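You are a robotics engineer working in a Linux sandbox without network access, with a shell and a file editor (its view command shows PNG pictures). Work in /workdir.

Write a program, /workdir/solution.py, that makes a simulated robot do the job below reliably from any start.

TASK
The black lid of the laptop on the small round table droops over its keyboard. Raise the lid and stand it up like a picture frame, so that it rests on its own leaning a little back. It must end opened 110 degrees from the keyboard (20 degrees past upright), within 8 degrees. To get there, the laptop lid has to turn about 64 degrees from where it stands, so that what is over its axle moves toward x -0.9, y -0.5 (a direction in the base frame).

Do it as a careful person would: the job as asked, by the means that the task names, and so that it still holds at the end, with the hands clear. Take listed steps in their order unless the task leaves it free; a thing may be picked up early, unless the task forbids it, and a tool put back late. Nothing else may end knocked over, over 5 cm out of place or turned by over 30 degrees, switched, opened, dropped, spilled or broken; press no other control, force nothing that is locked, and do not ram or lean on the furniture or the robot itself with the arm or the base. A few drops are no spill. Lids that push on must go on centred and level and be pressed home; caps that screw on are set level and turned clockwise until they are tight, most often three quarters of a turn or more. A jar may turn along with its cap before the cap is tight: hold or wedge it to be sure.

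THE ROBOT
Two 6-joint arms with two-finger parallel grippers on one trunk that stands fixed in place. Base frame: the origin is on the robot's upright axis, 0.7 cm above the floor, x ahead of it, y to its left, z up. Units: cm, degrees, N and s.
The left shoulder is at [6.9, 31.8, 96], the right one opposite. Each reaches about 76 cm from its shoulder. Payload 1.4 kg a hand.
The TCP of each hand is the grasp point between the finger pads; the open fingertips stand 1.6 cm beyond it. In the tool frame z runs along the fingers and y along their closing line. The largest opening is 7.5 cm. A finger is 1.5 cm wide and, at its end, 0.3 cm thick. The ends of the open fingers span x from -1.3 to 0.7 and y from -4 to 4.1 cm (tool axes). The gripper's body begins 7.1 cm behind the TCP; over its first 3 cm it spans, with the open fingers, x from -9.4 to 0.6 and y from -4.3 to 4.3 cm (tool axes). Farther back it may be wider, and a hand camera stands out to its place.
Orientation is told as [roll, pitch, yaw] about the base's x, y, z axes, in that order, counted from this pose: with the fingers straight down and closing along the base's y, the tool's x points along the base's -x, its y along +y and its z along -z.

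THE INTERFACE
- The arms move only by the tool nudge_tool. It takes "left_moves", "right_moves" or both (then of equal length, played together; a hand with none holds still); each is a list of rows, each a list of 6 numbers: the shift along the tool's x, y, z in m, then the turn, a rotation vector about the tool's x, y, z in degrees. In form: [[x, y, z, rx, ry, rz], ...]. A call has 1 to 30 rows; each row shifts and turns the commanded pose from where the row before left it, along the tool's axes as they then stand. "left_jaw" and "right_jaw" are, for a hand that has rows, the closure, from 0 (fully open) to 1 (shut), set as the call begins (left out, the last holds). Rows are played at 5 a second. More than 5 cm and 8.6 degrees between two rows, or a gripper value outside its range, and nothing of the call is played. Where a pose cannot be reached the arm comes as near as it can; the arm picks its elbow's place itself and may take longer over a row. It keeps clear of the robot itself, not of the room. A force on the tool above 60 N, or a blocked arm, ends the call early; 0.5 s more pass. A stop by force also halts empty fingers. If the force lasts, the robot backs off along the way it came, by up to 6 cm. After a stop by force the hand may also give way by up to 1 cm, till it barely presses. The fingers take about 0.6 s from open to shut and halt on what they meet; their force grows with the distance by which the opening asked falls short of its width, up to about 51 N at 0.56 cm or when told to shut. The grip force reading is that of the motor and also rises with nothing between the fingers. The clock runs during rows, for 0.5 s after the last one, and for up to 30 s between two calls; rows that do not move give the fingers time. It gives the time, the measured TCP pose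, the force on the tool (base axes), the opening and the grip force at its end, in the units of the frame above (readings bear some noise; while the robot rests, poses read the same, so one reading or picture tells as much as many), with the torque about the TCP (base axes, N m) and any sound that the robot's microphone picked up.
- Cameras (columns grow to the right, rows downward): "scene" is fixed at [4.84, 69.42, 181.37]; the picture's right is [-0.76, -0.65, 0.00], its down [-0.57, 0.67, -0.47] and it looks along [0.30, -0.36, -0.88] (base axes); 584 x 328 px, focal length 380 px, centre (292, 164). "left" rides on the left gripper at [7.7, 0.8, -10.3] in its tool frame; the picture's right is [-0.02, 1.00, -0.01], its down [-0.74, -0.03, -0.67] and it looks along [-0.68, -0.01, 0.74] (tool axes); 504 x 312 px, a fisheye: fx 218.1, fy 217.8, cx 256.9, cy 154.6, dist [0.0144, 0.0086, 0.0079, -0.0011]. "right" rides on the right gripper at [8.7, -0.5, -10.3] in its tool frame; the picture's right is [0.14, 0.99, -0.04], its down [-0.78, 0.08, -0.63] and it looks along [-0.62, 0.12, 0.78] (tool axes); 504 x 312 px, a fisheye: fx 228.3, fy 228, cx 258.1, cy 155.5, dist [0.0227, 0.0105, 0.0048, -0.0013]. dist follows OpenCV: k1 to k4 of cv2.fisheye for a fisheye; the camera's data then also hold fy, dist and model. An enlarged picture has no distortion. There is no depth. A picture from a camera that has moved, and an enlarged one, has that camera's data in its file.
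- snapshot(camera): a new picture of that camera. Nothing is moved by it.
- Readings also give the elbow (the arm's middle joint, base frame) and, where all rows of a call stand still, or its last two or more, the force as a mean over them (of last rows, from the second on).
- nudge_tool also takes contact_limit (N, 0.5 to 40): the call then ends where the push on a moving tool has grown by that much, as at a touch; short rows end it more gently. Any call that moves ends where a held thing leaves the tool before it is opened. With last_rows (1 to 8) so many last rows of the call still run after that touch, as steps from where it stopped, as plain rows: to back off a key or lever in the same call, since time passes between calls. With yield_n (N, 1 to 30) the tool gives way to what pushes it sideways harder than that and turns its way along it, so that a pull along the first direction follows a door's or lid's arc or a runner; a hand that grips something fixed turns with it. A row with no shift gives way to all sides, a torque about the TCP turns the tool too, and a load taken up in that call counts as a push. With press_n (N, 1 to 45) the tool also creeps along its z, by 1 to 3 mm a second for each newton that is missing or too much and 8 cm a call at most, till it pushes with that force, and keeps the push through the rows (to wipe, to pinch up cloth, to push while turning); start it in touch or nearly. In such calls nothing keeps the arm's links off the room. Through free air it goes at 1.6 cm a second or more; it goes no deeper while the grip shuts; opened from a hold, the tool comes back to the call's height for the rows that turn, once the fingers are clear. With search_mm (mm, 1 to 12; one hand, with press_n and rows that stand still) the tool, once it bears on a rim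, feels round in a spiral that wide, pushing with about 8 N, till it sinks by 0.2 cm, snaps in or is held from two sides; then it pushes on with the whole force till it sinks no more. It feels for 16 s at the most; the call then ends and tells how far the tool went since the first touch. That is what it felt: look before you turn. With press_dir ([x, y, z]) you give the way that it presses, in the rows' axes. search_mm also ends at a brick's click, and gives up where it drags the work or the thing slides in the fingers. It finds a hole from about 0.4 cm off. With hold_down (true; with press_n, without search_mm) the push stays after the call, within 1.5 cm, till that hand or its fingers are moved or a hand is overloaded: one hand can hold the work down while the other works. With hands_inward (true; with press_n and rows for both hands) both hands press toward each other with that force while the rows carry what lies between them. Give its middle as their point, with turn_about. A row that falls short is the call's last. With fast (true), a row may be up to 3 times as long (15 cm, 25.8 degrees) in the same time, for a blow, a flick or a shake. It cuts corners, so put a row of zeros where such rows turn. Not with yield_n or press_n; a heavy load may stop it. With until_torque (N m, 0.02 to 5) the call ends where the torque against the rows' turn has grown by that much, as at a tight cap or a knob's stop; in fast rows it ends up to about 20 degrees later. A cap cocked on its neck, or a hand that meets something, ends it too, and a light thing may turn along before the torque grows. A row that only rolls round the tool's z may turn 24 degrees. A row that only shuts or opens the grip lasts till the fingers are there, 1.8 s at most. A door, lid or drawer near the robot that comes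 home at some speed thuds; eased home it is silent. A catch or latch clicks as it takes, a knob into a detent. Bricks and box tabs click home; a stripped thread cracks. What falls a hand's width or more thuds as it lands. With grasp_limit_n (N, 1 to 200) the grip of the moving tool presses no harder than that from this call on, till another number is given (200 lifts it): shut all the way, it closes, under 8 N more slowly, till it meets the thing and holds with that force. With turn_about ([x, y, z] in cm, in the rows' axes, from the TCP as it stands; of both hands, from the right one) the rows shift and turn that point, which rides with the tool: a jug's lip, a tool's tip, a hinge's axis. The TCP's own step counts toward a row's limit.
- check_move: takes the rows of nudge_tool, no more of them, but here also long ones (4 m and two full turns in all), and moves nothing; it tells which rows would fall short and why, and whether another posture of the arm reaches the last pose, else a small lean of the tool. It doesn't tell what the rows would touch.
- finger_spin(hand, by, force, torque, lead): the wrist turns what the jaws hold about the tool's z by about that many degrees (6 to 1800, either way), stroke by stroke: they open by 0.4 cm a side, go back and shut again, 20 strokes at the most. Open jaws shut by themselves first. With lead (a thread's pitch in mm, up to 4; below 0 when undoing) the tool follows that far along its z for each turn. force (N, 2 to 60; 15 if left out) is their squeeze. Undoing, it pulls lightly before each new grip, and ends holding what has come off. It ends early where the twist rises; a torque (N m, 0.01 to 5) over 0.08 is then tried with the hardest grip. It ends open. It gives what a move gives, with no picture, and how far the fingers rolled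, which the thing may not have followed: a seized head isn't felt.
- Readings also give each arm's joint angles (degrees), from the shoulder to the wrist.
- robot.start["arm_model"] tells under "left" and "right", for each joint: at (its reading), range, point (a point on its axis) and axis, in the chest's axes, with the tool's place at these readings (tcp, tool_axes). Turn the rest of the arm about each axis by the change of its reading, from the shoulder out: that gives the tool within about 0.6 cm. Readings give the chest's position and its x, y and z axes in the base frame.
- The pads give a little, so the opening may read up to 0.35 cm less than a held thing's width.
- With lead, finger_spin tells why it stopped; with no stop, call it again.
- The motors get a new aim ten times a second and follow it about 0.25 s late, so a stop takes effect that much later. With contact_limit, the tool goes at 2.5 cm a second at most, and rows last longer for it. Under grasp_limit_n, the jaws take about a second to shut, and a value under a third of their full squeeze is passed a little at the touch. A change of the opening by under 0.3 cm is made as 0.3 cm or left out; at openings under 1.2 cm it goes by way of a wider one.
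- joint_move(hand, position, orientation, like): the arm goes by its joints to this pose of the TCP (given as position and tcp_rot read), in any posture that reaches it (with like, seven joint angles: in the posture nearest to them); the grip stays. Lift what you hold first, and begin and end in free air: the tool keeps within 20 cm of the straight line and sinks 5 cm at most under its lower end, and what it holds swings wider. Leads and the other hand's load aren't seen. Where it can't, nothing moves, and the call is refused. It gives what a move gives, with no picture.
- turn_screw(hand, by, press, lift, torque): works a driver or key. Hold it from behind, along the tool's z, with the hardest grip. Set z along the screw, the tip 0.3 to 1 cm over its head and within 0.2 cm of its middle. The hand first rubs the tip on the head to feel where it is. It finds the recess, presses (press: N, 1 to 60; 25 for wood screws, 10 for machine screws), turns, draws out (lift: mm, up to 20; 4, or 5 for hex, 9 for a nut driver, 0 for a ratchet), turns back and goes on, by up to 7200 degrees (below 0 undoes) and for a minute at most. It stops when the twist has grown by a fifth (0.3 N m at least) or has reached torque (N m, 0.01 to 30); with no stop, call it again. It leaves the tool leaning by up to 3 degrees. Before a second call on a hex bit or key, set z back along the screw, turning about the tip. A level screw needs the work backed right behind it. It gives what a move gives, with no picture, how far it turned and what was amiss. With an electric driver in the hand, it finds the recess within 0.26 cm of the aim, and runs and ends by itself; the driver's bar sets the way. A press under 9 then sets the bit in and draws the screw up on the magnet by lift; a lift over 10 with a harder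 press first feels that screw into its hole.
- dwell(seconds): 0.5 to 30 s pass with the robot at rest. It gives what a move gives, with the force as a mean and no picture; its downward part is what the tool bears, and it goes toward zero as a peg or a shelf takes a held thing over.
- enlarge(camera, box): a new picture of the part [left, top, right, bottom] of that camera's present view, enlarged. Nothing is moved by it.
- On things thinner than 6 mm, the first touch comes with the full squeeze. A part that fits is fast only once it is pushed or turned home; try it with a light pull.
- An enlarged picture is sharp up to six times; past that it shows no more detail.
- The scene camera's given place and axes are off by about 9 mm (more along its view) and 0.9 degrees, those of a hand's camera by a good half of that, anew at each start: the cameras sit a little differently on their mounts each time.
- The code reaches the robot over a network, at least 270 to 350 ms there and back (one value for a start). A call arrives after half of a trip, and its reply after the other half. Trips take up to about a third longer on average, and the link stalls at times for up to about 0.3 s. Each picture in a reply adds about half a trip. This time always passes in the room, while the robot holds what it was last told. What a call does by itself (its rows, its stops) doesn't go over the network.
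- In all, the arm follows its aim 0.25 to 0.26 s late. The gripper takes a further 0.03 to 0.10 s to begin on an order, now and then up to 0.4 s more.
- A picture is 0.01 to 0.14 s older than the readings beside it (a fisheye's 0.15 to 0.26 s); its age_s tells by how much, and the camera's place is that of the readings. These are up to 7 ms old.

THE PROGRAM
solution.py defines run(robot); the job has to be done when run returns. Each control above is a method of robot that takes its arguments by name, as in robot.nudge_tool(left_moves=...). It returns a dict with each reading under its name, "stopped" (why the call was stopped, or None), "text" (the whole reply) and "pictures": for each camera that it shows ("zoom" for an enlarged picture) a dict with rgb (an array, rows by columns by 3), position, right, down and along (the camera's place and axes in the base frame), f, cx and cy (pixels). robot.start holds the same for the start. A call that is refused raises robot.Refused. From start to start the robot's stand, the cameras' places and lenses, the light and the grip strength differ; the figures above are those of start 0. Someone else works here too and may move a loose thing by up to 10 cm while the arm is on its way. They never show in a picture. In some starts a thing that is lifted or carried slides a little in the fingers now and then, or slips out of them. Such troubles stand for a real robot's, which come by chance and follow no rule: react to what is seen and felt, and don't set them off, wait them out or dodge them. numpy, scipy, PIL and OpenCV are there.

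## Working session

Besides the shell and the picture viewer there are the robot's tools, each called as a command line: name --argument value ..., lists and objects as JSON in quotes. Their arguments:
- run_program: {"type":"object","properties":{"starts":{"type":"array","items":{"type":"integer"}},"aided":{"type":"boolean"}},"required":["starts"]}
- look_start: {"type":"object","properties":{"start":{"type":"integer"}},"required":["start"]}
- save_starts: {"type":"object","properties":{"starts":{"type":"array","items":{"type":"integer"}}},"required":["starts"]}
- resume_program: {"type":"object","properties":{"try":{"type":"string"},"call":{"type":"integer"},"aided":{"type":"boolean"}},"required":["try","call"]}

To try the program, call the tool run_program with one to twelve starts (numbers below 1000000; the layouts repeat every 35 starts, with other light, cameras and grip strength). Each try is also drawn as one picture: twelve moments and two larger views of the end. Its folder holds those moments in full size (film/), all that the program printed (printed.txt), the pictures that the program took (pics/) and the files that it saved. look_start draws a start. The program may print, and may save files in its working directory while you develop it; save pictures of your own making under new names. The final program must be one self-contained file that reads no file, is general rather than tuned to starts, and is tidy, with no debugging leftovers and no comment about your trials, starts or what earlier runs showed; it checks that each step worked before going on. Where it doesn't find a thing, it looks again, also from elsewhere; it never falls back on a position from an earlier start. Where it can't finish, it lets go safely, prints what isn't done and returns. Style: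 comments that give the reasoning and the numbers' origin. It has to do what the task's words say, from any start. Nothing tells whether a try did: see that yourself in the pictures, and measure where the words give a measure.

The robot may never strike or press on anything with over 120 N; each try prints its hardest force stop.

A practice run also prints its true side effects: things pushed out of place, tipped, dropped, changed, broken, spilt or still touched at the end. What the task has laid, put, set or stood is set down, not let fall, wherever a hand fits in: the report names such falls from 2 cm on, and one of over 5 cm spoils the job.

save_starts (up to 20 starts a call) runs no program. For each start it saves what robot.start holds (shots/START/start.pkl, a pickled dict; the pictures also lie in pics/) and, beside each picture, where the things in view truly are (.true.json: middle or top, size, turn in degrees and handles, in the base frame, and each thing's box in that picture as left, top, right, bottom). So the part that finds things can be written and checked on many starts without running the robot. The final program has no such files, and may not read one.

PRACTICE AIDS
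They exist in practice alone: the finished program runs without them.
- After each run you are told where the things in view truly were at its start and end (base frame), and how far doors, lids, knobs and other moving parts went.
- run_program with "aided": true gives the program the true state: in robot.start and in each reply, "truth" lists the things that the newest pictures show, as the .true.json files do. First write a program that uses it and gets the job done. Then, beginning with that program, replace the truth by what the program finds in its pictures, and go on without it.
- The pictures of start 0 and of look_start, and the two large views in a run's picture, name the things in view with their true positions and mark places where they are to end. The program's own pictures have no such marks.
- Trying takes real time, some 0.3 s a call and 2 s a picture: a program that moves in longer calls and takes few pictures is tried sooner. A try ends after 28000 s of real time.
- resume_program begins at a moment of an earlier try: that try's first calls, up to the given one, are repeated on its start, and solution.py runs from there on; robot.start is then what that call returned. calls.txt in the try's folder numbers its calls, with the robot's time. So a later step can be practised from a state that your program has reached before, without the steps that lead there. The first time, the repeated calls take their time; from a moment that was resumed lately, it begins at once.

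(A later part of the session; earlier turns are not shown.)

```bash
cd /workdir && ls && cat core.py
```

```text
__pycache__
aided.py
batch.py
core.py
core_old.py
exp1.py
exp2.py
exp3.py
geo.py
job.py
job_old.py
kin.py
lever.py
lib.py
pics
rect.py
runs
sheet.py
shots
sim.py
solution.py
st10.py
st11.py
st4.py
st5.py
st6.py
st7.py
st8.py
st9.py
start0
study1.py
study2.py
study3.py
t.py
tab.py
try1.py
import numpy as np
from scipy.optimize import least_squares
from scipy.spatial.transform import Rotation

UP = np.array([0., 0., 1.])
JOINTS = [0, 1, 3, 4, 5, 6]
STIFFNESS = np.array([80., 80., 80., 10., 10., 10.])
FLEX = 0.075
MAX_LEAD = 21.
LID_LENGTH, HALF_WIDTH, SCREEN, BACK = 22.3, 14.8, 0.13, 0.83
GOAL = 110.


def turn(axis, angle):
    x, y, z = axis
    k = np.array([[0, -z, y], [z, 0, -x], [-y, x, 0]])
    return np.eye(3) + np.sin(angle) * k + (1 - np.cos(angle)) * k @ k


def degrees_of(rotation):
    return Rotation.from_matrix(rotation).as_rotvec(degrees=True)


def lid_axes(angle):
    c, s = np.cos(np.radians(angle)), np.sin(np.radians(angle))
    return np.array([c, 0, s]), np.array([-s, 0, c])


class Laptop:
    def __init__(self, hinge, yaw, angle):
        self.hinge, self.yaw, self.angle = np.array(hinge, float), yaw, angle
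        self.axes = turn(UP, np.radians(yaw))

    def world(self, p):
        return self.hinge + np.asarray(p) @ self.axes.T

    def local(self, p):
        return (np.asarray(p) - self.hinge) @ self.axes


class Arm:
    def __init__(self, start, side):
        self.side = side
        model = start['arm_model'][side]
        chest, axes = np.array(start['chest position']), np.array(start['chest axes'])
        self.at = np.array(model['at'])[JOINTS]
        self.points = np.array(model['point'])[JOINTS] @ axes + chest
        self.axes = np.array(model['axis'])[JOINTS] @ axes
        self.axes /= np.linalg.norm(self.axes, axis=1)[:, None]
        self.tcp = np.array(model['tcp']) @ axes + chest
        self.tool = Rotation.from_matrix((np.array(model['tool_axes']) @ axes).T).as_matrix()
        self.low, self.high = np.array(model['range'])[JOINTS].T + [[8], [-8]]
        self.low[2] = 24
        self.high[3] -= 10
        self.aim = self.at.copy()
        self.read(start)

    def read(self, reply):
        self.joints = np.array(reply[self.side + '_joint angles'])[JOINTS]
        self.width = reply[self.side + '_width']
        self.force = np.array(reply[self.side + '_contact_force'])
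        self.torque = np.array(reply[self.side + '_wrist_torque'])

    def chain(self, q):
        rot, shift, points, axes = np.eye(3), np.zeros(3), [], []
        for point, axis, angle in zip(self.points, self.axes, np.radians(q - self.at)):
            points.append(rot @ point + shift)
            axes.append(rot @ axis)
            step = turn(axis, angle)
            shift, rot = shift + rot @ (point - step @ point), rot @ step
        return rot @ self.tcp + shift, rot @ self.tool, np.array(points), np.array(axes)

    def pose(self, q):
        return self.chain(q)[:2]

    def bent(self):
        return self.joints - FLEX * (self.aim - self.joints)

    def solve(self, errors, seed, hold=0.01):
        fit = least_squares(lambda q: np.r_[errors(q), hold * (q - seed)], np.clip(seed, self.low + .1, self.high - .1),
                            bounds=(self.low, self.high), xtol=1e-4, ftol=1e-4)
        return fit.x

    def reach(self, point, rot, seed, on_tool=(0, 0, 0)):
        def errors(q):
            p, r = self.pose(q)
            return np.r_[p + r @ on_tool - point, 0.1 * degrees_of(rot.T @ r)]
        return self.solve(errors, seed, 0.001)

    def shifted(self, q, shift):
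        p, r = self.pose(q)
        return self.reach(p + shift, r, q)

    def lead(self, q, point, force, moment=(0, 0, 0)):
        _, _, points, axes = self.chain(q)
        torques = np.sum(axes * (np.cross((point - points) / 100, force) + moment), axis=1)
        return np.degrees(torques / STIFFNESS) * (1 + FLEX)

    def push(self, q, point, lead):
        _, _, points, axes = self.chain(q)
        rows = np.cross(axes, (point - points) / 100) / STIFFNESS[:, None]
        return np.linalg.lstsq(rows, np.radians(lead) / (1 + FLEX), rcond=None)[0]

    def capped(self, q, lead):
        here = self.pose(self.joints)[0]
        for scale in np.linspace(1, 0, 41):
            if np.linalg.norm(self.pose(q + scale * lead)[0] - here) <= MAX_LEAD:
                break
        return q + scale * lead


class Halted(Exception):
    pass


class Rig:
    def __init__(self, robot):
        self.robot = robot
        self.left, self.right = Arm(robot.start, 'left'), Arm(robot.start, 'right')

    def move(self, goals, jaws=None, step=3., wait=0, **options):
        count = 1
        while True:
            paths = {arm: [arm.pose(arm.aim + (q - arm.aim) * k / count) for k in range(count + 1)] for arm, q in goals.items()}
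            rows = {arm: [[*(r0.T @ (p1 - p0) / 100), *degrees_of(r0.T @ r1)] for (p0, r0), (p1, r1) in zip(path, path[1:])]
                    for arm, path in paths.items()}
            every = np.vstack(list(rows.values()))
            longest = max(100 * np.linalg.norm(every[:, :3], axis=1).max(), np.linalg.norm(every[:, 3:], axis=1).max() / 2.2)
            if longest <= step:
                break
            count = max(count + 1, int(count * longest / step))
        for arm, opening in (jaws or {}).items():
            options[arm.side + '_jaw'] = float(np.clip(1 - opening / 7.5, 0, 1))
        for first in range(0, count + wait, 30):
            moves = {arm.side + '_moves': np.array(r + [[0.] * 6] * wait)[first:first + 30].tolist() for arm, r in rows.items()}
            reply = self.robot.nudge_tool(**moves, **options)
            for arm in (self.left, self.right):
                arm.read(reply)
            if reply['stopped']:
                for arm in goals:
                    arm.aim = arm.joints - arm.lead(arm.joints, arm.pose(arm.joints)[0], arm.force, arm.torque) / (1 + FLEX)
                raise Halted(reply['stopped'])
        for arm, q in goals.items():
            arm.aim = q


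# ---------------------------------------------------------------- hand shape
def lower_tip(opening):
    return np.array([0.7, -opening / 2 - 0.25, 1.6])


# stage, opening, yaw, pitch, roll
LEVER = np.array([[0, 0, 74, 26, 68], [1, 7.5, 74, 26, 66], [2, 0, 76, 36, 32], [3, 0, 82, 39, 13], [4, 4, 85, 39, 12], [5, 7.5, 86, 39, 11], [6, 7.5, 88, 42, 1]])


def lever_pose(arm, laptop, stage, spot, seed):
    opening, yaw, pitch, roll = (np.interp(stage, LEVER[:, 0], column) for column in LEVER.T[1:])
    wanted = pointing(laptop, yaw, pitch, roll)

    def errors(q):
        p, r = arm.pose(q)
        return np.r_[2 * (p + r @ lower_tip(opening) - laptop.world(spot)), 30 * (r[2, 1] - wanted[2, 1]),
                     [5, 5, 10] * (r[:, 2] - wanted[:, 2]), 3 * max(0, 2.4 - (r @ ([9, 0, -11.8] - lower_tip(opening)))[2])]
    return arm.solve(errors, seed, 0.002), opening


SIDE = -1


def skew_of(rot, laptop, angle):
    along, normal = lid_axes(angle)
    pad = -SIDE * rot[:, 1] @ laptop.axes
    return np.degrees(np.arctan2(-pad @ along, pad @ normal))


def hook_pose(arm, laptop, angle, point, on_tool, seed):
    def errors(q):
        p, r = arm.pose(q)
        off = laptop.local(p + r @ on_tool) - point
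        return np.r_[[10, 2, 10] * off, 30 * r[:, 1] @ laptop.axes[:, 1],
                     .05 * (skew_of(r, laptop, angle) - 20), 3 * r[:, 2] @ laptop.axes[:, 1], .5 * max(0, q[3] - 56)]
    return arm.solve(errors, seed)


def pointing(laptop, yaw, pitch, roll):
    down = Rotation.from_euler('ZYZ', [laptop.yaw + yaw, 90 + pitch, roll], degrees=True)
    return down.as_matrix()


def camera_pose(arm, eye, target, seed):
    def errors(q):
        p, r = arm.pose(q)
        camera = p + r @ [8.2, 0, -10.3]
        sight = (target - camera) @ r
        return np.r_[.3 * (camera - eye), 40 * (sight / np.linalg.norm(sight) - [-.36, 0, .93]), 5 * r[2, 1]]
    return arm.solve(errors, seed)
```

```bash
cd /workdir && cat job.py && cat aided.py
```

```text
from core import *
LOG=lambda *a,**k:None
SPOT=np.array([14.5,-11,0])
TIP=np.array([0,0,1.6])
HOOK_SEED=np.array([30,65,30,50,88,100.]);ACROSS=-6.
class Job(Rig):
    def views(self,laptop):
        qr=camera_pose(self.right,laptop.world([0,-42,30]),laptop.world([9,-4,6]),np.array([10,45,70,10,40,-20.]))
        ql=camera_pose(self.left,laptop.world([-28,4,36]),laptop.world([6,0,8]),np.array([20,20,70,50,90,0.]))
        return {self.right:qr,self.left:ql}
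    def stop_pose(self,laptop,p):
        return self.left.reach(laptop.world(p),pointing(laptop,-20,35,90),np.array([35,60,90,-30,97,-85.]),TIP)
    def tip(self,laptop):
        p,r=self.right.pose(self.right.bent())
        return laptop.local(p+r@lower_tip(self.right.width))
    def press(self,laptop,q,force,opening=0):
        p,r=self.right.pose(q)
        return self.right.capped(q,self.right.lead(q,p+r@lower_tip(opening),laptop.axes@force))
    def enter(self,laptop):
        left,right=self.left,self.right
        q=lever_pose(right,laptop,0,SPOT,np.array([5,70,45,20,45,25.]))[0]
        way=[right.shifted(q,laptop.axes@d) for d in ([-4,-14,11],[-2,-10,4.5],[-.5,-4,3],[0,0,1.7])]
        self.move({right:way[0],left:self.stop_pose(laptop,[-8,-6,12])},{right:0,left:0})
        self.move({right:way[1],left:self.stop_pose(laptop,[-3,-8,3])},step=2)
        self.look('near')
        self.move({right:way[2],left:self.stop_pose(laptop,[-2.5,-8,0])},step=2)
        self.move({right:way[3],left:self.stop_pose(laptop,[-2.5,-8,-2.5])},step=1.5)
        self.move({right:self.press(laptop,q,[0,0,-10])},step=1.5,wait=1)
        spot=np.r_[SPOT[:2],self.tip(laptop)[2]]
        LOG(self,'seated',z=spot[2]*10,f=self.tip(laptop)[0]*10)
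        return q,spot
    def lever(self,laptop,q,spot):
        left,right=self.left,self.right
        stop=self.stop_pose(laptop,[0,-8,-1.4]);rear=laptop.world([0,-8,-1.4])
        def stroke(stages,q):
            heave,trim=0.,np.zeros(3);k=waited=0
            while waited<(12 if heave<30 else 3):
                q,opening=lever_pose(right,laptop,stages[k],spot,q)
                on_tool=[-9.4,max(4.3,opening/2+2.8),-7]
                p,r=right.pose(q);tip,heel=p+r@lower_tip(opening),p+r@on_tool
                f,_,z=laptop.local(heel);normal=laptop.axes@[-z,0,f]/np.hypot(f,z)
                trim[2]=-12-.45*heave
                lead=right.lead(q,tip,laptop.axes@trim)+right.lead(q,heel,heave*normal)
                self.move({right:right.capped(q,lead),left:stop+left.lead(stop,rear,laptop.axes@[max(2,heave-4),0,-4])},{right:opening},step=1.5,wait=1)
                p,r=right.pose(right.bent());lag=(heel-p-r@on_tool)@normal;off=self.tip(laptop)-spot
                LOG(self,'lever',s=stages[k]*100,heave=heave,lag=lag*10,f=off[0]*10,h=off[1]*10,z=off[2]*10,tf=trim[0],th=trim[1],H=np.degrees(np.arctan2(z,f)))
                heave=np.clip(heave+np.clip(3*lag,-4,3),0,30)
                if stages[k]>1: trim=np.clip(trim-.5*(off-[1.3*lag,0,0]),-6,6)
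                waited+=1
                if k==len(stages)-1:
                    if lag<.5: break
                elif lag<.8: k,waited=k+1,0
            return q
        if laptop.angle<54:
            q=stroke([0,.7,1],q)
            q=lever_pose(right,laptop,0,spot,q)[0]
            self.move({right:self.press(laptop,q,[0,0,-4]),left:stop},{right:0},step=2)
        q=lever_pose(right,laptop,2,spot+[0,0,.7],q)[0]
        self.move({right:q,left:stop},step=2)
        q=stroke(np.r_[2:6.01:.2],q)
        q=lever_pose(right,laptop,4.5,spot,q)[0]
        self.move({right:self.press(laptop,q,[0,0,-4],6),left:self.stop_pose(laptop,[-2.5,-8,0])},step=2)
        q=lever_pose(right,laptop,2,spot+[0,0,1],q)[0]
        self.move({right:q},{right:0},step=2)
        q=lever_pose(right,laptop,0,spot+[0,0,1],q)[0]
        self.move({right:q},step=2)
        return lever_pose(right,laptop,0,spot,q)[0]
    def pull(self,laptop,seat):
        left,right=self.left,self.right
        angle=laptop.angle;way=np.sign(GOAL-angle)
        along,normal=lid_axes(angle)
        edge=LID_LENGTH*along+(SCREEN if way>0 else BACK)*normal+[0,ACROSS,0]
        pad=np.array([-.3,SIDE*way*3.75,-1.]);q=HOOK_SEED
        for _ in range(3):
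            q=hook_pose(left,laptop,angle,edge,pad,q)
            skew=np.radians(np.clip(skew_of(left.pose(q)[1],laptop,angle),5,78))
            pad[2]=1.6-min(3,7.5/np.tan(skew)-.7/np.sin(skew))
        q=hook_pose(left,laptop,angle,edge,pad,q)
        r=left.pose(q)[1];side=r[:,1]*SIDE*way*2
        self.move({left:left.shifted(q,side-8*r[:,2]+2*UP)},{left:7.5})
        self.look('hook')
        self.move({left:left.shifted(q,side-3*r[:,2])},step=2)
        self.move({left:left.shifted(q,side+.5*r[:,2]),right:self.press(laptop,seat,[2,0,-26])},step=1.5)
        def touch():
            p,r=left.pose(left.bent());return p+r@pad
        def angle_of(point):
            f,_,z=laptop.local(point);return np.degrees(np.arctan2(z,f))
        LOG(self,'straddle',skew=np.degrees(skew),depth=16-10*pad[2],est=angle_of(touch()))
        self.move({left:q+left.lead(q,laptop.world(edge),-4*SIDE*way*r[:,1])},step=1.5,wait=1)
        bias=angle-angle_of(touch()) if angle>90 else 0
        force=stuck=0
        for k in range(30):
            step=np.clip(GOAL+1.5*way-angle,-4.5,4.5)
            point=LID_LENGTH*lid_axes(angle-bias+step)[0]+[0,ACROSS,0]
            q=hook_pose(left,laptop,angle+step,point,pad,q)
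            along,normal=lid_axes(angle+step);skew=skew_of(left.pose(q)[1],laptop,angle)
            inward=np.clip((force+5)*np.tan(np.radians(max(skew-30,0))),0,14)
            lead=left.lead(q,laptop.world(point),laptop.axes@(way*force*normal-inward*along))
            self.move({left:left.capped(q,lead),right:self.press(laptop,seat,[way*min(7,2+.45*force),0,-28])},step=1.5,wait=1)
            before,angle=angle,angle_of(touch())+bias
            radius=np.hypot(*laptop.local(touch())[::2])
            force=np.clip(way*left.push(left.bent(),touch(),left.aim-left.bent())@laptop.axes@lid_axes(angle)[1],0,22)
            LOG(self,'pull',lead=np.linalg.norm(left.pose(left.aim)[0]-left.pose(left.joints)[0]),j4=left.aim[3],skew=skew,inward=inward,force=force,est=angle,r=radius*10)
            stuck=stuck+1 if way*(angle-before)<.5 and force>=22 else 0
            if way*(GOAL-angle)<.5 or stuck>=2 or radius<LID_LENGTH-2.5: break
        q=left.bent();r=left.pose(q)[1];side=r[:,1]*SIDE*way*2
        self.move({left:q,right:self.press(laptop,seat,[0,0,-15])},step=2)
        self.move({left:left.shifted(q,side-2*r[:,2])},step=2)
        self.move({left:left.shifted(q,side-8*r[:,2]+2*UP),right:self.press(laptop,seat,[0,0,-2])},step=2);LOG(self,'off')
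def run(robot,look):
    job=Job(robot);left,right=job.left,job.right
    job.look=lambda tag:look(job,tag)
    laptop=job.look('start')
    job.move(job.views(laptop),{left:0,right:0})
    laptop=job.look('views')
    q,spot=job.enter(laptop)
    seat=job.lever(laptop,q,spot)
    job.move({left:job.stop_pose(laptop,[-10,-4,14])})
    for k in range(4):
        job.move({left:job.views(laptop)[left]})
        laptop=job.look('between');LOG(job,'levered' if k==0 else 'pulled')
        if abs(laptop.angle-GOAL)<3.5: break
        job.pull(laptop,seat)
    job.move({right:right.shifted(seat,laptop.axes@[0,-3,3])},step=2)
    job.move({right:right.shifted(seat,laptop.axes@[-2,-15,10])})
    v=job.views(laptop);job.move(v,{left:0,right:0})
    job.look('end');LOG(job,'end')
import sys; sys.path.insert(0,'/workdir')
import pickle, numpy as np, job, core
from lib import truth, lidframe
def run(robot):
    data=[];first={};lines=[];short=[];forces=[]
    def look(j,tag):
        got=None
        if tag=='start': rs=[robot.start]
        else: rs=[robot.snapshot(camera=c) for c in {'near':['right','left'],'hook':['left']}.get(tag,['scene','left','right'])]
        for r in rs:
            got=truth(r,'laptop lid') or got
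        data.append(dict(tag=tag,pics={c:p for r in rs for c,p in r['pictures'].items()},lid=got,joints=(j.left.joints,j.right.joints),aims=(j.left.aim,j.right.aim),widths=(j.left.width,j.right.width),things=[r.get('truth') for r in rs]))
        pickle.dump(data,open('data.pkl','wb'))
        if not got: return None
        O,f,h,th=lidframe(got);L=core.Laptop(O,np.degrees(np.arctan2(f[1],f[0])),th);first.setdefault('L',L)
        d=first['L'].local(O);s=f'{tag} th {th:.1f} d({d[0]:.1f} {d[1]:.1f}) yaw {L.yaw-first["L"].yaw:.1f}'
        lines.append(s)
        if tag in('between','end'):short.append(s)
        return L
    def log(j,tag,**k):
        if tag=='pull':forces.append(k['force'])
        lines.append(tag+' '+' '.join('%s %.0f'%x for x in k.items())+' w%.1f %.1f'%(j.left.width,j.right.width)+f' F {j.left.force.round(0)} {j.right.force.round(0)}')
    job.LOG=log
    try: job.run(robot,look)
    except core.Halted as x: print('HALTED',x)
    finally:
        print('F',np.round(np.median(forces or [0])),'|'.join(short));open('log.txt','w').write('\n'.join(lines)+'\n')
```

```bash
cd /workdir && cat sim.py && cat try1.py batch.py st7.py
```

```text
"""Own rough model of the arms, the table and the laptop, for trying controllers offline."""
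import mujoco, pickle, sys, time
from geo import *
class Refused(Exception): pass
def S(v): return ' '.join('%.5f'%x for x in np.ravel(v))
def finger(s):
    V=[]
    for z,xs,t0,t1 in [(1.6,(.7,-.6),0,.25),(0,(.7,-2),0,.55),(-2,(.7,-3.8),0,1.1),(-4,(.7,-6),0,2.),(-6.3,(.7,-9.4),0,2.8)]:
        V.append([(x,s*t,z) for x in xs for t in (t0,t1)])
    return [np.array(V[i]+V[i+1])/100 for i in range(4)]
class Sim:
    Refused=Refused
    def __init__(s,n,tau=3.,mu=.33,mut=.3,pad=.9,seed=0,err=1.,mass=1.,flex=.075,fr=1.):
        rng=np.random.default_rng(seed+1000*n)
        s.start=pickle.load(open(f'/workdir/shots/{n}/start.pkl','rb'));s.T=things(n)
        s.O,f,h,s.th0=lidframe(s.T['laptop lid']);s.A=np.c_[f,h,UP];s.flex=flex
        s.arms={k:Arm(s,k) for k in('left','right')}
        s.off={k:err*rng.normal(size=6)*[.2,.2,.3,1.5,1.5,1.5] for k in s.arms}
        X='';ACT='';EQ=''
        ME=''.join(f'<mesh name="f{j}{i}" vertex="{S(v)}"/>' for j,sg in enumerate((1,-1)) for i,v in enumerate(finger(sg)))
        for k,a in s.arms.items():
            ct='contype="2" conaffinity="5"' if k=='left' else 'contype="4" conaffinity="3"'
            for i in range(6):
                X+=f'<body name="{k}{i}" gravcomp="1"><inertial pos="{S(a.pt[i]/100)}" mass="{[1,1,1,.5,.4,.3][i]}" diaginertia=".002 .002 .002"/><joint name="{k}{i}" pos="{S(a.pt[i]/100)}" axis="{S(a.ax[i])}" range="{S(np.radians(a.rng[i]-a.at[i]))}" armature=".05" damping="{[8,8,8,1,1,1][i]}" frictionloss="{fr*[.8,.8,.8,.08,.08,.08][i]}"/>'
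                ACT+=f'<position name="{k}{i}" joint="{k}{i}" kp="{KJ[i]/(1+flex)}"/>'
                if i in(1,2): X+=f'<geom name="{k}link{i}" type="capsule" fromto="{S(a.pt[i]/100)} {S(a.pt[i+1]/100)}" size=".035" {ct}/>'
                if i==3: X+=f'<geom name="{k}link3" type="capsule" fromto="{S(a.pt[3]/100)} {S((a.tcp+a.R@[-4.5,0,-16.5])/100+(a.pt[4]-a.tcp-a.R@[-4.5,0,-16.5])/np.linalg.norm(a.pt[4]-a.tcp-a.R@[-4.5,0,-16.5])*.045)}" size=".034" {ct}/>'
            q=Rot.from_matrix(a.R).as_quat()
            X+=f'<body name="{k}tool" pos="{S(a.tcp/100)}" quat="{S(np.r_[q[3],q[:3]])}" gravcomp="1"><inertial pos="0 0 -.1" mass=".3" diaginertia=".001 .001 .001"/>'
            X+=f'<geom name="{k}plate" type="box" pos="-.044 0 -.082" size=".05 .043 .011" {ct}/><geom name="{k}motor" type="cylinder" pos="-.045 0 -.14" size=".031 .047" {ct}/><geom name="{k}cam" type="box" pos=".09 0 -.118" size=".017 .017 .017" {ct}/><geom name="{k}brk" type="box" pos=".035 0 -.122" size=".045 .006 .004" {ct}/>'
            for j,sg in enumerate((1,-1)):
                X+=f'<body name="{k}f{j}" gravcomp="1"><inertial pos="0 0 0" mass=".1" diaginertia=".0001 .0001 .0001"/><joint name="{k}f{j}" type="slide" axis="0 {sg} 0" range="0 .0375" armature="1" damping="100"/>'+''.join(f'<geom name="{k}f{j}_{i}" type="mesh" mesh="f{j}{i}" {ct}/>' for i in range(4))+f'<geom name="{k}f{j}_p" type="box" pos="-.0015 {sg*.0006} -.004" size=".0075 .0008 .0197" friction="{pad} .002 .0001" {ct}/></body>'
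            EQ+=f'<joint joint1="{k}f0" joint2="{k}f1" solref=".005 1"/>'
            ACT+=f'<position name="{k}jaw" joint="{k}f0" kp="36000" forcerange="-102 102"/>'
            X+='</body>'*7
        q=Rot.from_matrix(s.A).as_quat();Q=S(np.r_[q[3],q[:3]]);W=lambda p:S((s.O+s.A@p)/100)
        OB=''
        for nm,t in s.T.items():
            if nm in('water bottle','bottle cap'): OB+=f'<geom name="{nm}" type="cylinder" pos="{S(np.array(t["centre"])/100)}" size="{t["size"][0]/200} {t["size"][2]/200}"/>'
            if nm in('small parts box','parts carton'): OB+=f'<geom name="{nm}" type="box" pos="{S(np.array(t["centre"])/100)}" size="{S(np.array(t["size"])/200)}" euler="0 0 {np.radians(t["yaw"])}"/>'
        xml=f'''<mujoco><compiler angle="radian"/><option timestep=".002" integrator="implicitfast" cone="elliptic" impratio="10" noslip_iterations="3"/>
<default><geom friction="{mu} .002 .0001" solref=".006 1" contype="1" conaffinity="7"/></default><asset>{ME}</asset><worldbody><light pos="0 0 3"/>
<geom name="table" type="box" pos="{W([-1,3,-3.5])}" quat="{Q}" size=".31 .29 .02" friction="{mut} .002 .0001" priority="1" rgba="1 .5 0 1"/>{OB}{X}
<body name="base" pos="{W([0,0,0])}" quat="{Q}"><freejoint name="base"/><geom name="base" type="box" pos=".115 0 -.0075" size=".114 .148 .0075" mass="{.9*mass}"/>
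<body name="lid"><joint name="lid" axis="0 -1 0" range="0 2.27" frictionloss="{tau}" damping=".05" armature=".002" solreffriction=".005 1" solimpfriction=".99 .999 .001"/><geom name="lid" type="box" pos=".1115 0 .0048" size=".1115 .148 .0035" mass="{.42*mass}" rgba=".1 .1 .1 1"/></body></body>
</worldbody><equality>{EQ}</equality><actuator>{ACT}</actuator></mujoco>'''
        s.m=m=mujoco.MjModel.from_xml_string(xml);s.d=d=mujoco.MjData(m)
        d.joint('lid').qpos[0]=np.radians(s.th0)
        s.ji={k:[m.joint(f'{k}{i}').qposadr[0] for i in range(6)] for k in s.arms}
        s.ai={k:[m.actuator(f'{k}{i}').id for i in range(6)] for k in s.arms}
        s.w={k:7.5 for k in s.arms};s.wg=dict(s.w);s.gl={k:51. for k in s.arms}
        for k in s.arms:
            d.joint(k+'f0').qpos[0]=d.joint(k+'f1').qpos[0]=.0375;d.actuator(k+'jaw').ctrl[0]=.0375
            d.qpos[s.ji[k]]=np.radians(s.off[k])
        s.tipg={m.geom(f'{k}f{j}_{i}').id:(k,pad if i=='p' else mu) for k in s.arms for j in(0,1) for i in(0,'p')}
        for g in s.tipg: m.geom_priority[g]=2
        s.hits={};s.maxtilt=0;s.maxlead=0;s.blocked=0;s.calls=0
        s.play({k:a.q for k,a in s.arms.items()},.3)
        s.start=dict(s.start);s.start['truth']=s.truth()
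    def qm(s,k):
        a=s.arms[k];qt=np.degrees(s.d.qpos[s.ji[k]])+a.at-s.off[k];return qt+s.flex/(1+s.flex)*(a.q-qt)
    def play(s,goal,T):
        n=max(1,int(T/.02));q0={k:a.q.copy() for k,a in s.arms.items()}
        for i in range(n):
            for k,a in s.arms.items():
                a.q=q0[k]+(goal.get(k,q0[k])-q0[k])*(i+1)/n
                s.d.ctrl[s.ai[k]]=np.radians(a.q-a.at+s.off[k])
                s.w[k]+=np.clip(s.wg[k]-s.w[k],-.25,.25);j=s.m.actuator(k+'jaw');s.d.ctrl[j.id]=s.w[k]/200;j.forcerange[:]=[-2*s.gl[k],2*s.gl[k]]
            mujoco.mj_step(s.m,s.d,10)
            for (g1,g2),fr in zip(s.d.contact.geom,s.d.contact.frame):
                for g in(g1,g2):
                    if g in s.tipg:
                        k,mu=s.tipg[g];s.m.geom_friction[g,0]=mu if abs(s.d.body(k+'tool').xmat[1::3]@fr[:3])>.65 else .02
        for (a,b),F in s.contacts().items(): s.hits[a,b]=max(s.hits.get((a,b),0),np.linalg.norm(F[0]))
        s.maxtilt=max(s.maxtilt,s.state()[4])
    def contacts(s):
        C={};f=np.zeros(6)
        for i in range(s.d.ncon):
            c=s.d.contact[i];a,b=s.m.geom(c.geom1).name,s.m.geom(c.geom2).name
            mujoco.mj_contactForce(s.m,s.d,i,f);F=c.frame.reshape(3,3).T@f[:3]
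            if not a.startswith(('left','right')):a,b,F=b,a,-F
            if (a,b) in(('base','table'),('table','base')) or f[0]<.05:continue
            k=(a.split('_')[0],b);o=C.get(k,[np.zeros(3),np.zeros(3),0]);C[k]=[o[0]+F@s.A,o[1]+f[0]*((c.pos*100-s.O)@s.A),o[2]+f[0]]
        return {k:(v[0],v[1]/v[2]) for k,v in C.items()}
    def state(s):
        b=s.d.body('base');R=s.A.T@b.xmat.reshape(3,3);c=(b.xpos*100-s.O)@s.A+R@[11.5,0,0]-[11.5,0,0]
        return np.degrees(s.d.joint('lid').qpos[0]),c[0],c[1],np.degrees(np.arctan2(R[1,0],R[0,0])),np.degrees(np.arccos(min(1,R[2,2])))
    def show(s): return 'th %.1f d(%.1f %.1f) yaw %.1f tilt %.1f '%s.state()+' '.join(f'{a}>{b} {F.round(0)}@{p.round(0)}' for (a,b),(F,p) in s.contacts().items())
    def truth(s):
        b=s.d.body('base');R=b.xmat.reshape(3,3)
        return [dict(name='laptop lid',axis=list(-R[:,1]),pivot=list(b.xpos*100-14.8*R[:,1]),now=s.state()[0])]
    def read(s,stopped=None):
        r=dict(time=s.d.time,stopped=stopped,pictures={},text='')
        for k,a in s.arms.items():
            q=s.qm(k);p,R,P,X=a.fk(q);Jm=np.r_[np.cross(X,(p-P)/100).T,X.T]
            W=-np.linalg.lstsq(Jm.T,KJ*np.radians(a.q-q),rcond=1e-3)[0]
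            r.update({k+'_position':list(p),k+'_tcp_rot':list(Rot.from_matrix(R@R0).as_euler('xyz',degrees=True)),k+'_joint angles':list(np.insert(q,2,0)),k+'_width':round(float(s.d.joint(k+'f0').qpos[0]*200),2),k+'_contact_force':list(W[:3]),k+'_wrist_torque':list(W[3:])})
        return r
    def solve(s,a,p,R,q):
        for _ in range(8):
            p1,R1,P,X=a.fk(q);e=np.r_[p-p1,15*Rot.from_matrix(R@R1.T).as_rotvec()]
            if np.abs(e).max()<1e-3:break
            Jm=np.r_[np.cross(X,p1-P).T,15*X.T];q=np.clip(q+np.degrees(Jm.T@np.linalg.solve(Jm@Jm.T+.05*np.eye(6),e)),a.rng[:,0],a.rng[:,1])
        return q
    def nudge_tool(s,left_moves=None,right_moves=None,left_jaw=None,right_jaw=None,grasp_limit_n=None,**kw):
        M={k:v for k,v in(('left',left_moves),('right',right_moves)) if v};s.calls+=1
        for k,j in(('left',left_jaw),('right',right_jaw)):
            if j is not None and k in M:
                if not 0<=j<=1: raise Refused('jaw')
                s.wg[k]=7.5*(1-j)
            if grasp_limit_n and k in M:s.gl[k]=min(51,grasp_limit_n)
        n=len(next(iter(M.values())));assert n<=30
        for i in range(n):
            g={}
            for k,rows in M.items():
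                a=s.arms[k];x=np.array(rows[i]);assert np.linalg.norm(x[:3])<=.05 and np.linalg.norm(x[3:])<=8.6
                a.cp=a.cp+a.cR@x[:3]*100;a.cR=a.cR@Rot.from_rotvec(x[3:],degrees=True).as_matrix();g[k]=s.solve(a,a.cp,a.cR,a.q)
            s.play(g,.2)
            for k in M:
                a=s.arms[k];q=s.qm(k);lead=np.linalg.norm(a.fk(q)[0]-a.cp);s.maxlead=max(s.maxlead,lead)
                if lead>24:
                    s.blocked+=1;a.cp,a.cR=a.fk(q)[:2];s.play({k:q},.1);s.play({},.5);return s.read(f'stopped ({k} hand): the arm was blocked')
        s.play({},.5);return s.read()
    def dwell(s,seconds): s.play({},seconds);return s.read()
    def snapshot(s,camera):
        r=s.read();r['truth']=s.truth();return r
import re,sys,job,core
from sim import *
def one(n,verbose=False,noise=0,**kw):
    s=Sim(n,**kw);rng=np.random.default_rng(n+kw.get('seed',0));e=rng.normal(size=5)*noise;rec={}
    def look(j,tag):
        O,f,h,th=lidframe(s.truth()[0]);return core.Laptop(O+e[:3]*[.5,.5,.4],np.degrees(np.arctan2(f[1],f[0]))+e[3],th+1.5*e[4])
    def log(j,tag,**k):
        rec[tag]=s.state()
        if verbose:print(tag,' '.join('%s %.0f'%x for x in k.items()),'w%.1f %.1f|'%(j.left.width,j.right.width),re.sub(r'\S*>table \[.*?\]@\[.*?\]|left|right|\.(?=[ \]])','',s.show()).replace('  ',' ').replace('[ ','['))
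    job.LOG=log
    try: job.run(s,look);msg=''
    except core.Halted as x: msg=str(x)
    bad={k:round(v) for k,v in s.hits.items() if k[1] not in('lid','base','table') or not k[0][-2:] in('f0','f1','te')}
    return f"{n} {kw} lev {rec.get('levered',[0])[0]:.0f} "+'th %.1f d(%.1f %.1f) yaw %.1f tilt %.1f'%s.state()+f' maxtilt {s.maxtilt:.0f} lead {s.maxlead:.0f} t {s.d.time:.0f} {bad} {msg}'
if __name__=='__main__':
    print(one(int(sys.argv[1]),True,tau=float(sys.argv[2]),err=0))
import os;os.environ['OMP_NUM_THREADS']='1';os.environ['OPENBLAS_NUM_THREADS']='1'
import sys,multiprocessing as mp,try1,numpy as np
def w(a):
    try: return try1.one(a[0],noise=a[2],tau=a[1],err=a[2],seed=a[3])
    except Exception as e:
        import traceback;return f'{a} EXC {traceback.format_exc()[-300:]}'
if __name__=='__main__':
    S=eval(sys.argv[1]);T=eval(sys.argv[2]);E=float(sys.argv[3]);seed=int(sys.argv[4]) if len(sys.argv)>4 else 0
    with mp.Pool(2) as p:
        for r in p.imap(w,[(s,T[(i+seed)%len(T)],E,seed) for i,s in enumerate(S)]): print(r.replace("'",""),flush=True)
from job import *
import geo,sys
np.set_printoptions(precision=1,suppress=True,linewidth=200)
def lap(s):
    O,f,h,th=geo.lidframe(geo.things(s)['laptop lid']);return Laptop(O,np.degrees(np.arctan2(f[1],f[0])),th)
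if __name__=='__main__':
  for s in map(int,sys.argv[1:]):
    L=lap(s);a=Arm(geo.FakeRobot(s).start,'right');print(s)
    q=a.reach(L.world(SPOT),pointing(L,70,40,10),np.array([5,70,45,30,40,-25.]),lower_tip(0))
    for th in (40,46,52,58,64,70,74):
        w=np.interp(th,[46,64],[0,7.5]);q=lever_pose(a,L,th,w,SPOT,q);p,r=a.pose(q);C=L.local(p+np.array([upper_heel(w),[.7,w/2+2.8,-6.3],[-9.4,4.3,-9.3],[.6,4.3,-9.3]])@r.T);u,n=lid_axes(th);Rl=L.axes.T@r
        e=Rotation.from_matrix(Rl).as_euler('ZYZ',degrees=True)-[0,90,0]
        print(' ',th,L.local(p+r@lower_tip(w)),'n',C@n,'h',C[:,1],'r',(C@u)[[0,2]],'ypr',e.round(0),'q',q.round(0))
def lid_distance(points, angle):
    beyond = np.c_[-HALF_WIDTH - points[:, 1], SCREEN - points @ lid_axes(angle)[1]]
    return np.linalg.norm(np.maximum(beyond, 0), axis=1) + np.minimum(beyond.max(axis=1), 0)
```

View /workdir/start0/pics/000_scene.png

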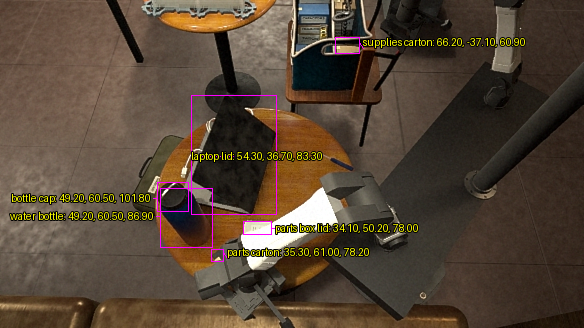

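```bash
cd /workdir && ls runs && ls runs/021_start3 runs/022* | head -60; cat geo.py lib.py; nproc
```

```text
002_start1
004_start8
005_start1
005_start2
005_start3
005_start8
006_start3
006_start36
006_start43
006_start8
007_start13
008_start8
009_start8
010_start3
011_start3
012_start3
012_start8
013_start3
013_start8
014_start3
014_start8
015_start8
016_start8
017_start3
017_start8
018_start36
018_start8
019_start36
020_start36
021_start3
021_start8
022_start10
022_start11
022_start12
022_start16
022_start18
022_start25
022_start3
022_start31
022_start33
022_start34
runs/021_start3:
calls.txt
data.pkl
film
film.png
log.txt
pics
printed.txt
solution.py

runs/022_start10:
calls.txt
data.pkl
film
film.png
log.txt
pics
printed.txt
solution.py

runs/022_start11:
calls.txt
data.pkl
film
film.png
log.txt
pics
printed.txt
solution.py

runs/022_start12:
calls.txt
data.pkl
film
film.png
log.txt
pics
printed.txt
solution.py

runs/022_start16:
calls.txt
data.pkl
film
film.png
log.txt
pics
printed.txt
solution.py

runs/022_start18:
calls.txt
data.pkl
film
film.png
log.txt
pics
printed.txt
solution.py

from lib import *
import json
UP=np.array([0,0,1.])
class FakeRobot:
    def __init__(s,n): s.start=pickle.load(open(f'/workdir/shots/{n}/start.pkl','rb'))
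def things(n):
    T={}
    for c in ['scene','left','right']:
        for t in json.load(open(f'/workdir/shots/{n}/pics/000_{c}.true.json'))['things']: T.setdefault(t['name'],t)
    return T
def hand_balls(w):
    g=w/2;B=[]
    for s in (1,-1):
        for z,xs,t0,t1 in [(1.6,(.7,-.6),0,.25),(0,(.7,-2),0,.55),(-2,(.7,-3.8),.1,1.1),(-4,(.7,-6),.3,2.),(-6.3,(.7,-4,-9.4),.4,2.8)]:
            for x in xs:
                for t in (t0,t1): B.append((x,s*(g+t),z,0,s if z>-5 else 0))
    for x in (.6,-4.4,-9.4):
        for y in (-4.3,0,4.3):
            for z in (-7.1,-9.3): B.append((x,y,z,0,0))
    B+=[(-4.5,0,-12,3,0),(-4.5,0,-16,3.2,0),(-8.3,0,-11,1.8,0),(9,0,-11.8,1.9,0),(2,0,-12.2,.6,0),(5.5,0,-12.2,.6,0)]
    return np.array(B)
def arm_balls(a,q,HB):
    p,R,P,X=a.fk(q)
    pts=[HB[:,:3]@R.T+p];rad=[HB[:,3]]
    w5=p+R@[-4.5,0,-16.5]; e=P[4]-w5; e/=np.linalg.norm(e)
    ex=[w5+4.5*e,P[3],(P[3]+w5)/2+3*e]+[P[2]+(P[3]-P[2])*k for k in (0,.25,.5,.75)]
    return p,R,np.vstack(pts+[ex]),np.r_[HB[:,3],3.8,3.8,3.5,4.5,3.8,3.6,3.5],np.r_[HB[:,4],[0]*7]
def sbox(L,c,hs):
    d=np.abs(L-c)-hs; return np.linalg.norm(np.maximum(d,0),axis=1)+np.minimum(d.max(1),0)
def scyl(L,cx,cy,r,z0,z1):
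    d=np.c_[np.hypot(L[:,0]-cx,L[:,1]-cy)-r,np.abs(L[:,2]-(z0+z1)/2)-(z1-z0)/2]; return np.linalg.norm(np.maximum(d,0),axis=1)+np.minimum(d.max(1),0)
def slid(L,th):
    t=np.radians(th);c,s=np.cos(t),np.sin(t)
    return sbox(np.c_[L[:,0]*c+L[:,2]*s,L[:,1],-L[:,0]*s+L[:,2]*c],[11.1,0,.48],[11.2,14.8,.35])
def sbase(L): return sbox(L,[11.5,0,-.75],[11.4,14.8,.75])
def edge(th,h,r=22.25,n=0.15):
    t=np.radians(th);return np.array([r*np.cos(t)-n*np.sin(t),h,r*np.sin(t)+n*np.cos(t)])
import numpy as np,pickle
from scipy.spatial.transform import Rotation as Rot
from scipy.optimize import least_squares
np.set_printoptions(precision=2,suppress=True,linewidth=200)
J=[0,1,3,4,5,6]
R0=np.diag([-1.,1,-1])
def rot(axis,a):
    x,y,z=axis; K=np.array([[0,-z,y],[z,0,-x],[-y,x,0]])
    return np.eye(3)+np.sin(a)*K+(1-np.cos(a))*K@K
def rpy2R(a): return Rot.from_euler('xyz',a,degrees=True).as_matrix()@R0
def rv(R): return np.degrees(Rot.from_matrix(R).as_rotvec())
class Arm:
    def __init__(s,robot,side):
        start=robot.start; s.robot=robot; s.side=side
        m=start['arm_model'][side]; c=np.array(start['chest position']); A=np.array(start['chest axes']).T
        s.at=np.array(m['at'])[J]; s.rng=np.array(m['range'])[J]
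        s.pt=np.array(m['point'])[J]@A.T+c; s.ax=np.array(m['axis'])[J]@A.T
        s.ax/=np.linalg.norm(s.ax,axis=1)[:,None]
        s.tcp=A@np.array(m['tcp'])+c; s.R=Rot.from_matrix(A@np.array(m['tool_axes']).T).as_matrix()
        s.q=s.at.copy(); s.cp,s.cR=s.fk(s.q)[:2]; s.last=start
    def fk(s,q):
        R=np.eye(3);t=np.zeros(3);P=[];X=[]
        for i in range(6):
            P.append(R@s.pt[i]+t);X.append(R@s.ax[i])
            r=rot(s.ax[i],np.radians(q[i]-s.at[i]))
            t=t+R@(s.pt[i]-r@s.pt[i]);R=R@r
        return R@s.tcp+t,R@s.R,np.array(P),np.array(X)
    def ik(s,p,R,q0,wr=0.3):
        def f(q):
            a,B=s.fk(q)[:2]; return np.r_[a-p,wr*rv(R.T@B),0.001*(q-q0)]
        lo=s.rng[:,0]+3;hi=s.rng[:,1]-3; lo[2]=22
        r=least_squares(f,np.clip(q0,lo+.1,hi-.1),bounds=(lo,hi)); return r.x,np.linalg.norm(r.fun[:3]),np.linalg.norm(r.fun[3:6])/wr
    def rows(s,qs,ds=3.,da=6.):
        rows=[];q=s.q;p,R=s.cp,s.cR
        for q1 in qs:
            n=1
            while True:
                ps=[s.fk(q+(q1-q)*k/n)[:2] for k in range(n+1)]
                if all(np.linalg.norm(a[0]-b[0])<=ds and np.linalg.norm(rv(a[1].T@b[1]))<=da for a,b in zip(ps,ps[1:])):break
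                n+=1
            for p1,R1 in ps[1:]:
                rows.append([*(R.T@(p1-p)/100),*rv(R.T@R1)]);p,R=p1,R1
            q=q1
        s.q=q;s.cp,s.cR=p,R
        return [[float(v) for v in r] for r in rows]
    def go(s,qs,jaw=None,ds=3.,da=6.,**kw):
        rows=s.rows(qs,ds,da)
        for i in range(0,len(rows),30):
            a={s.side+'_moves':rows[i:i+30],**kw}
            if jaw is not None:a[s.side+'_jaw']=jaw
            r=s.last=s.robot.nudge_tool(**a)
            if r['stopped']: print('STOPPED',r['stopped']);break
        s.report();return r
    def report(s):
        r=s.last;p=np.array(r[s.side+'_position']);R=rpy2R(r[s.side+'_tcp_rot']);q=np.array(r[s.side+'_joint angles'])[J]
        a,B=s.fk(q)[:2]
        print(f"t={r['time']:.1f} p",p,'dp',p-s.cp,'dR',rv(R@s.cR.T),'dq',q-s.q,'F',r[s.side+'_contact_force'],'w',r[s.side+'_width'],'fkerr',round(np.linalg.norm(a-p),2),round(np.linalg.norm(rv(B.T@R)),2))
def truth(r,name):
    t=r.get('truth') or []
    if isinstance(t,dict): t=t.get('things',[])
    for x in t:
        if x['name']==name:return x
def lidframe(l):
    h=-np.array(l['axis']);h/=np.linalg.norm(h); f=np.cross(h,[0,0,1]); return np.array(l['pivot'])+14.8*h,f,h,l['now']
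KJ=np.array([80,80,80,10,10,10.])
def offset(a,q,pt,F,M=(0,0,0)):
    """joint offsets (deg) that make the arm at q exert force F (N) at world point pt (cm) and moment M (Nm)"""
    p,R,P,X=a.fk(q)
    tau=np.array([X[i]@(np.cross((pt-P[i])/100,F)+M) for i in range(6)])
    return np.degrees(tau/KJ)
def both(robot,goals,jaws={},ds=2.,da=4.,hold=0,**kw):
    """goals: {arm: q}; straight in joint space, played together"""
    n=1
    while True:
        P={a:[a.fk(a.q+(q-a.q)*k/n)[:2] for k in range(n+1)] for a,q in goals.items()}
        if all(np.linalg.norm(x[0]-y[0])<=ds and np.linalg.norm(rv(x[1].T@y[1]))<=da for ps in P.values() for x,y in zip(ps,ps[1:])):break
        n+=1
    rows={}
    for a,ps in P.items():
        p,R=a.cp,a.cR;rr=[]
        for p1,R1 in ps[1:]:
            rr.append([float(v) for v in (*(R.T@(p1-p)/100),*rv(R.T@R1))]);p,R=p1,R1
        rows[a]=rr+[[0.]*6]*hold;a.cp,a.cR,a.q=p,R,goals[a]
    for i in range(0,n+hold,30):
        r=robot.nudge_tool(**{a.side+'_moves':rr[i:i+30] for a,rr in rows.items()},**{a.side+'_jaw':v for a,v in jaws.items()},**kw)
        for a in goals:a.last=r
        if r['stopped']: print('STOPPED',r['stopped']);raise SystemExit
    return r
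def meas(a,r): return np.array(r[a.side+'_joint angles'])[J]
def lim(a,q,o,qm=None,mx=21.):
    p=a.fk(q if qm is None else qm)[0]
    while np.linalg.norm(a.fk(q+o)[0]-p)>mx:o=o*.97
    return q+o
2
```

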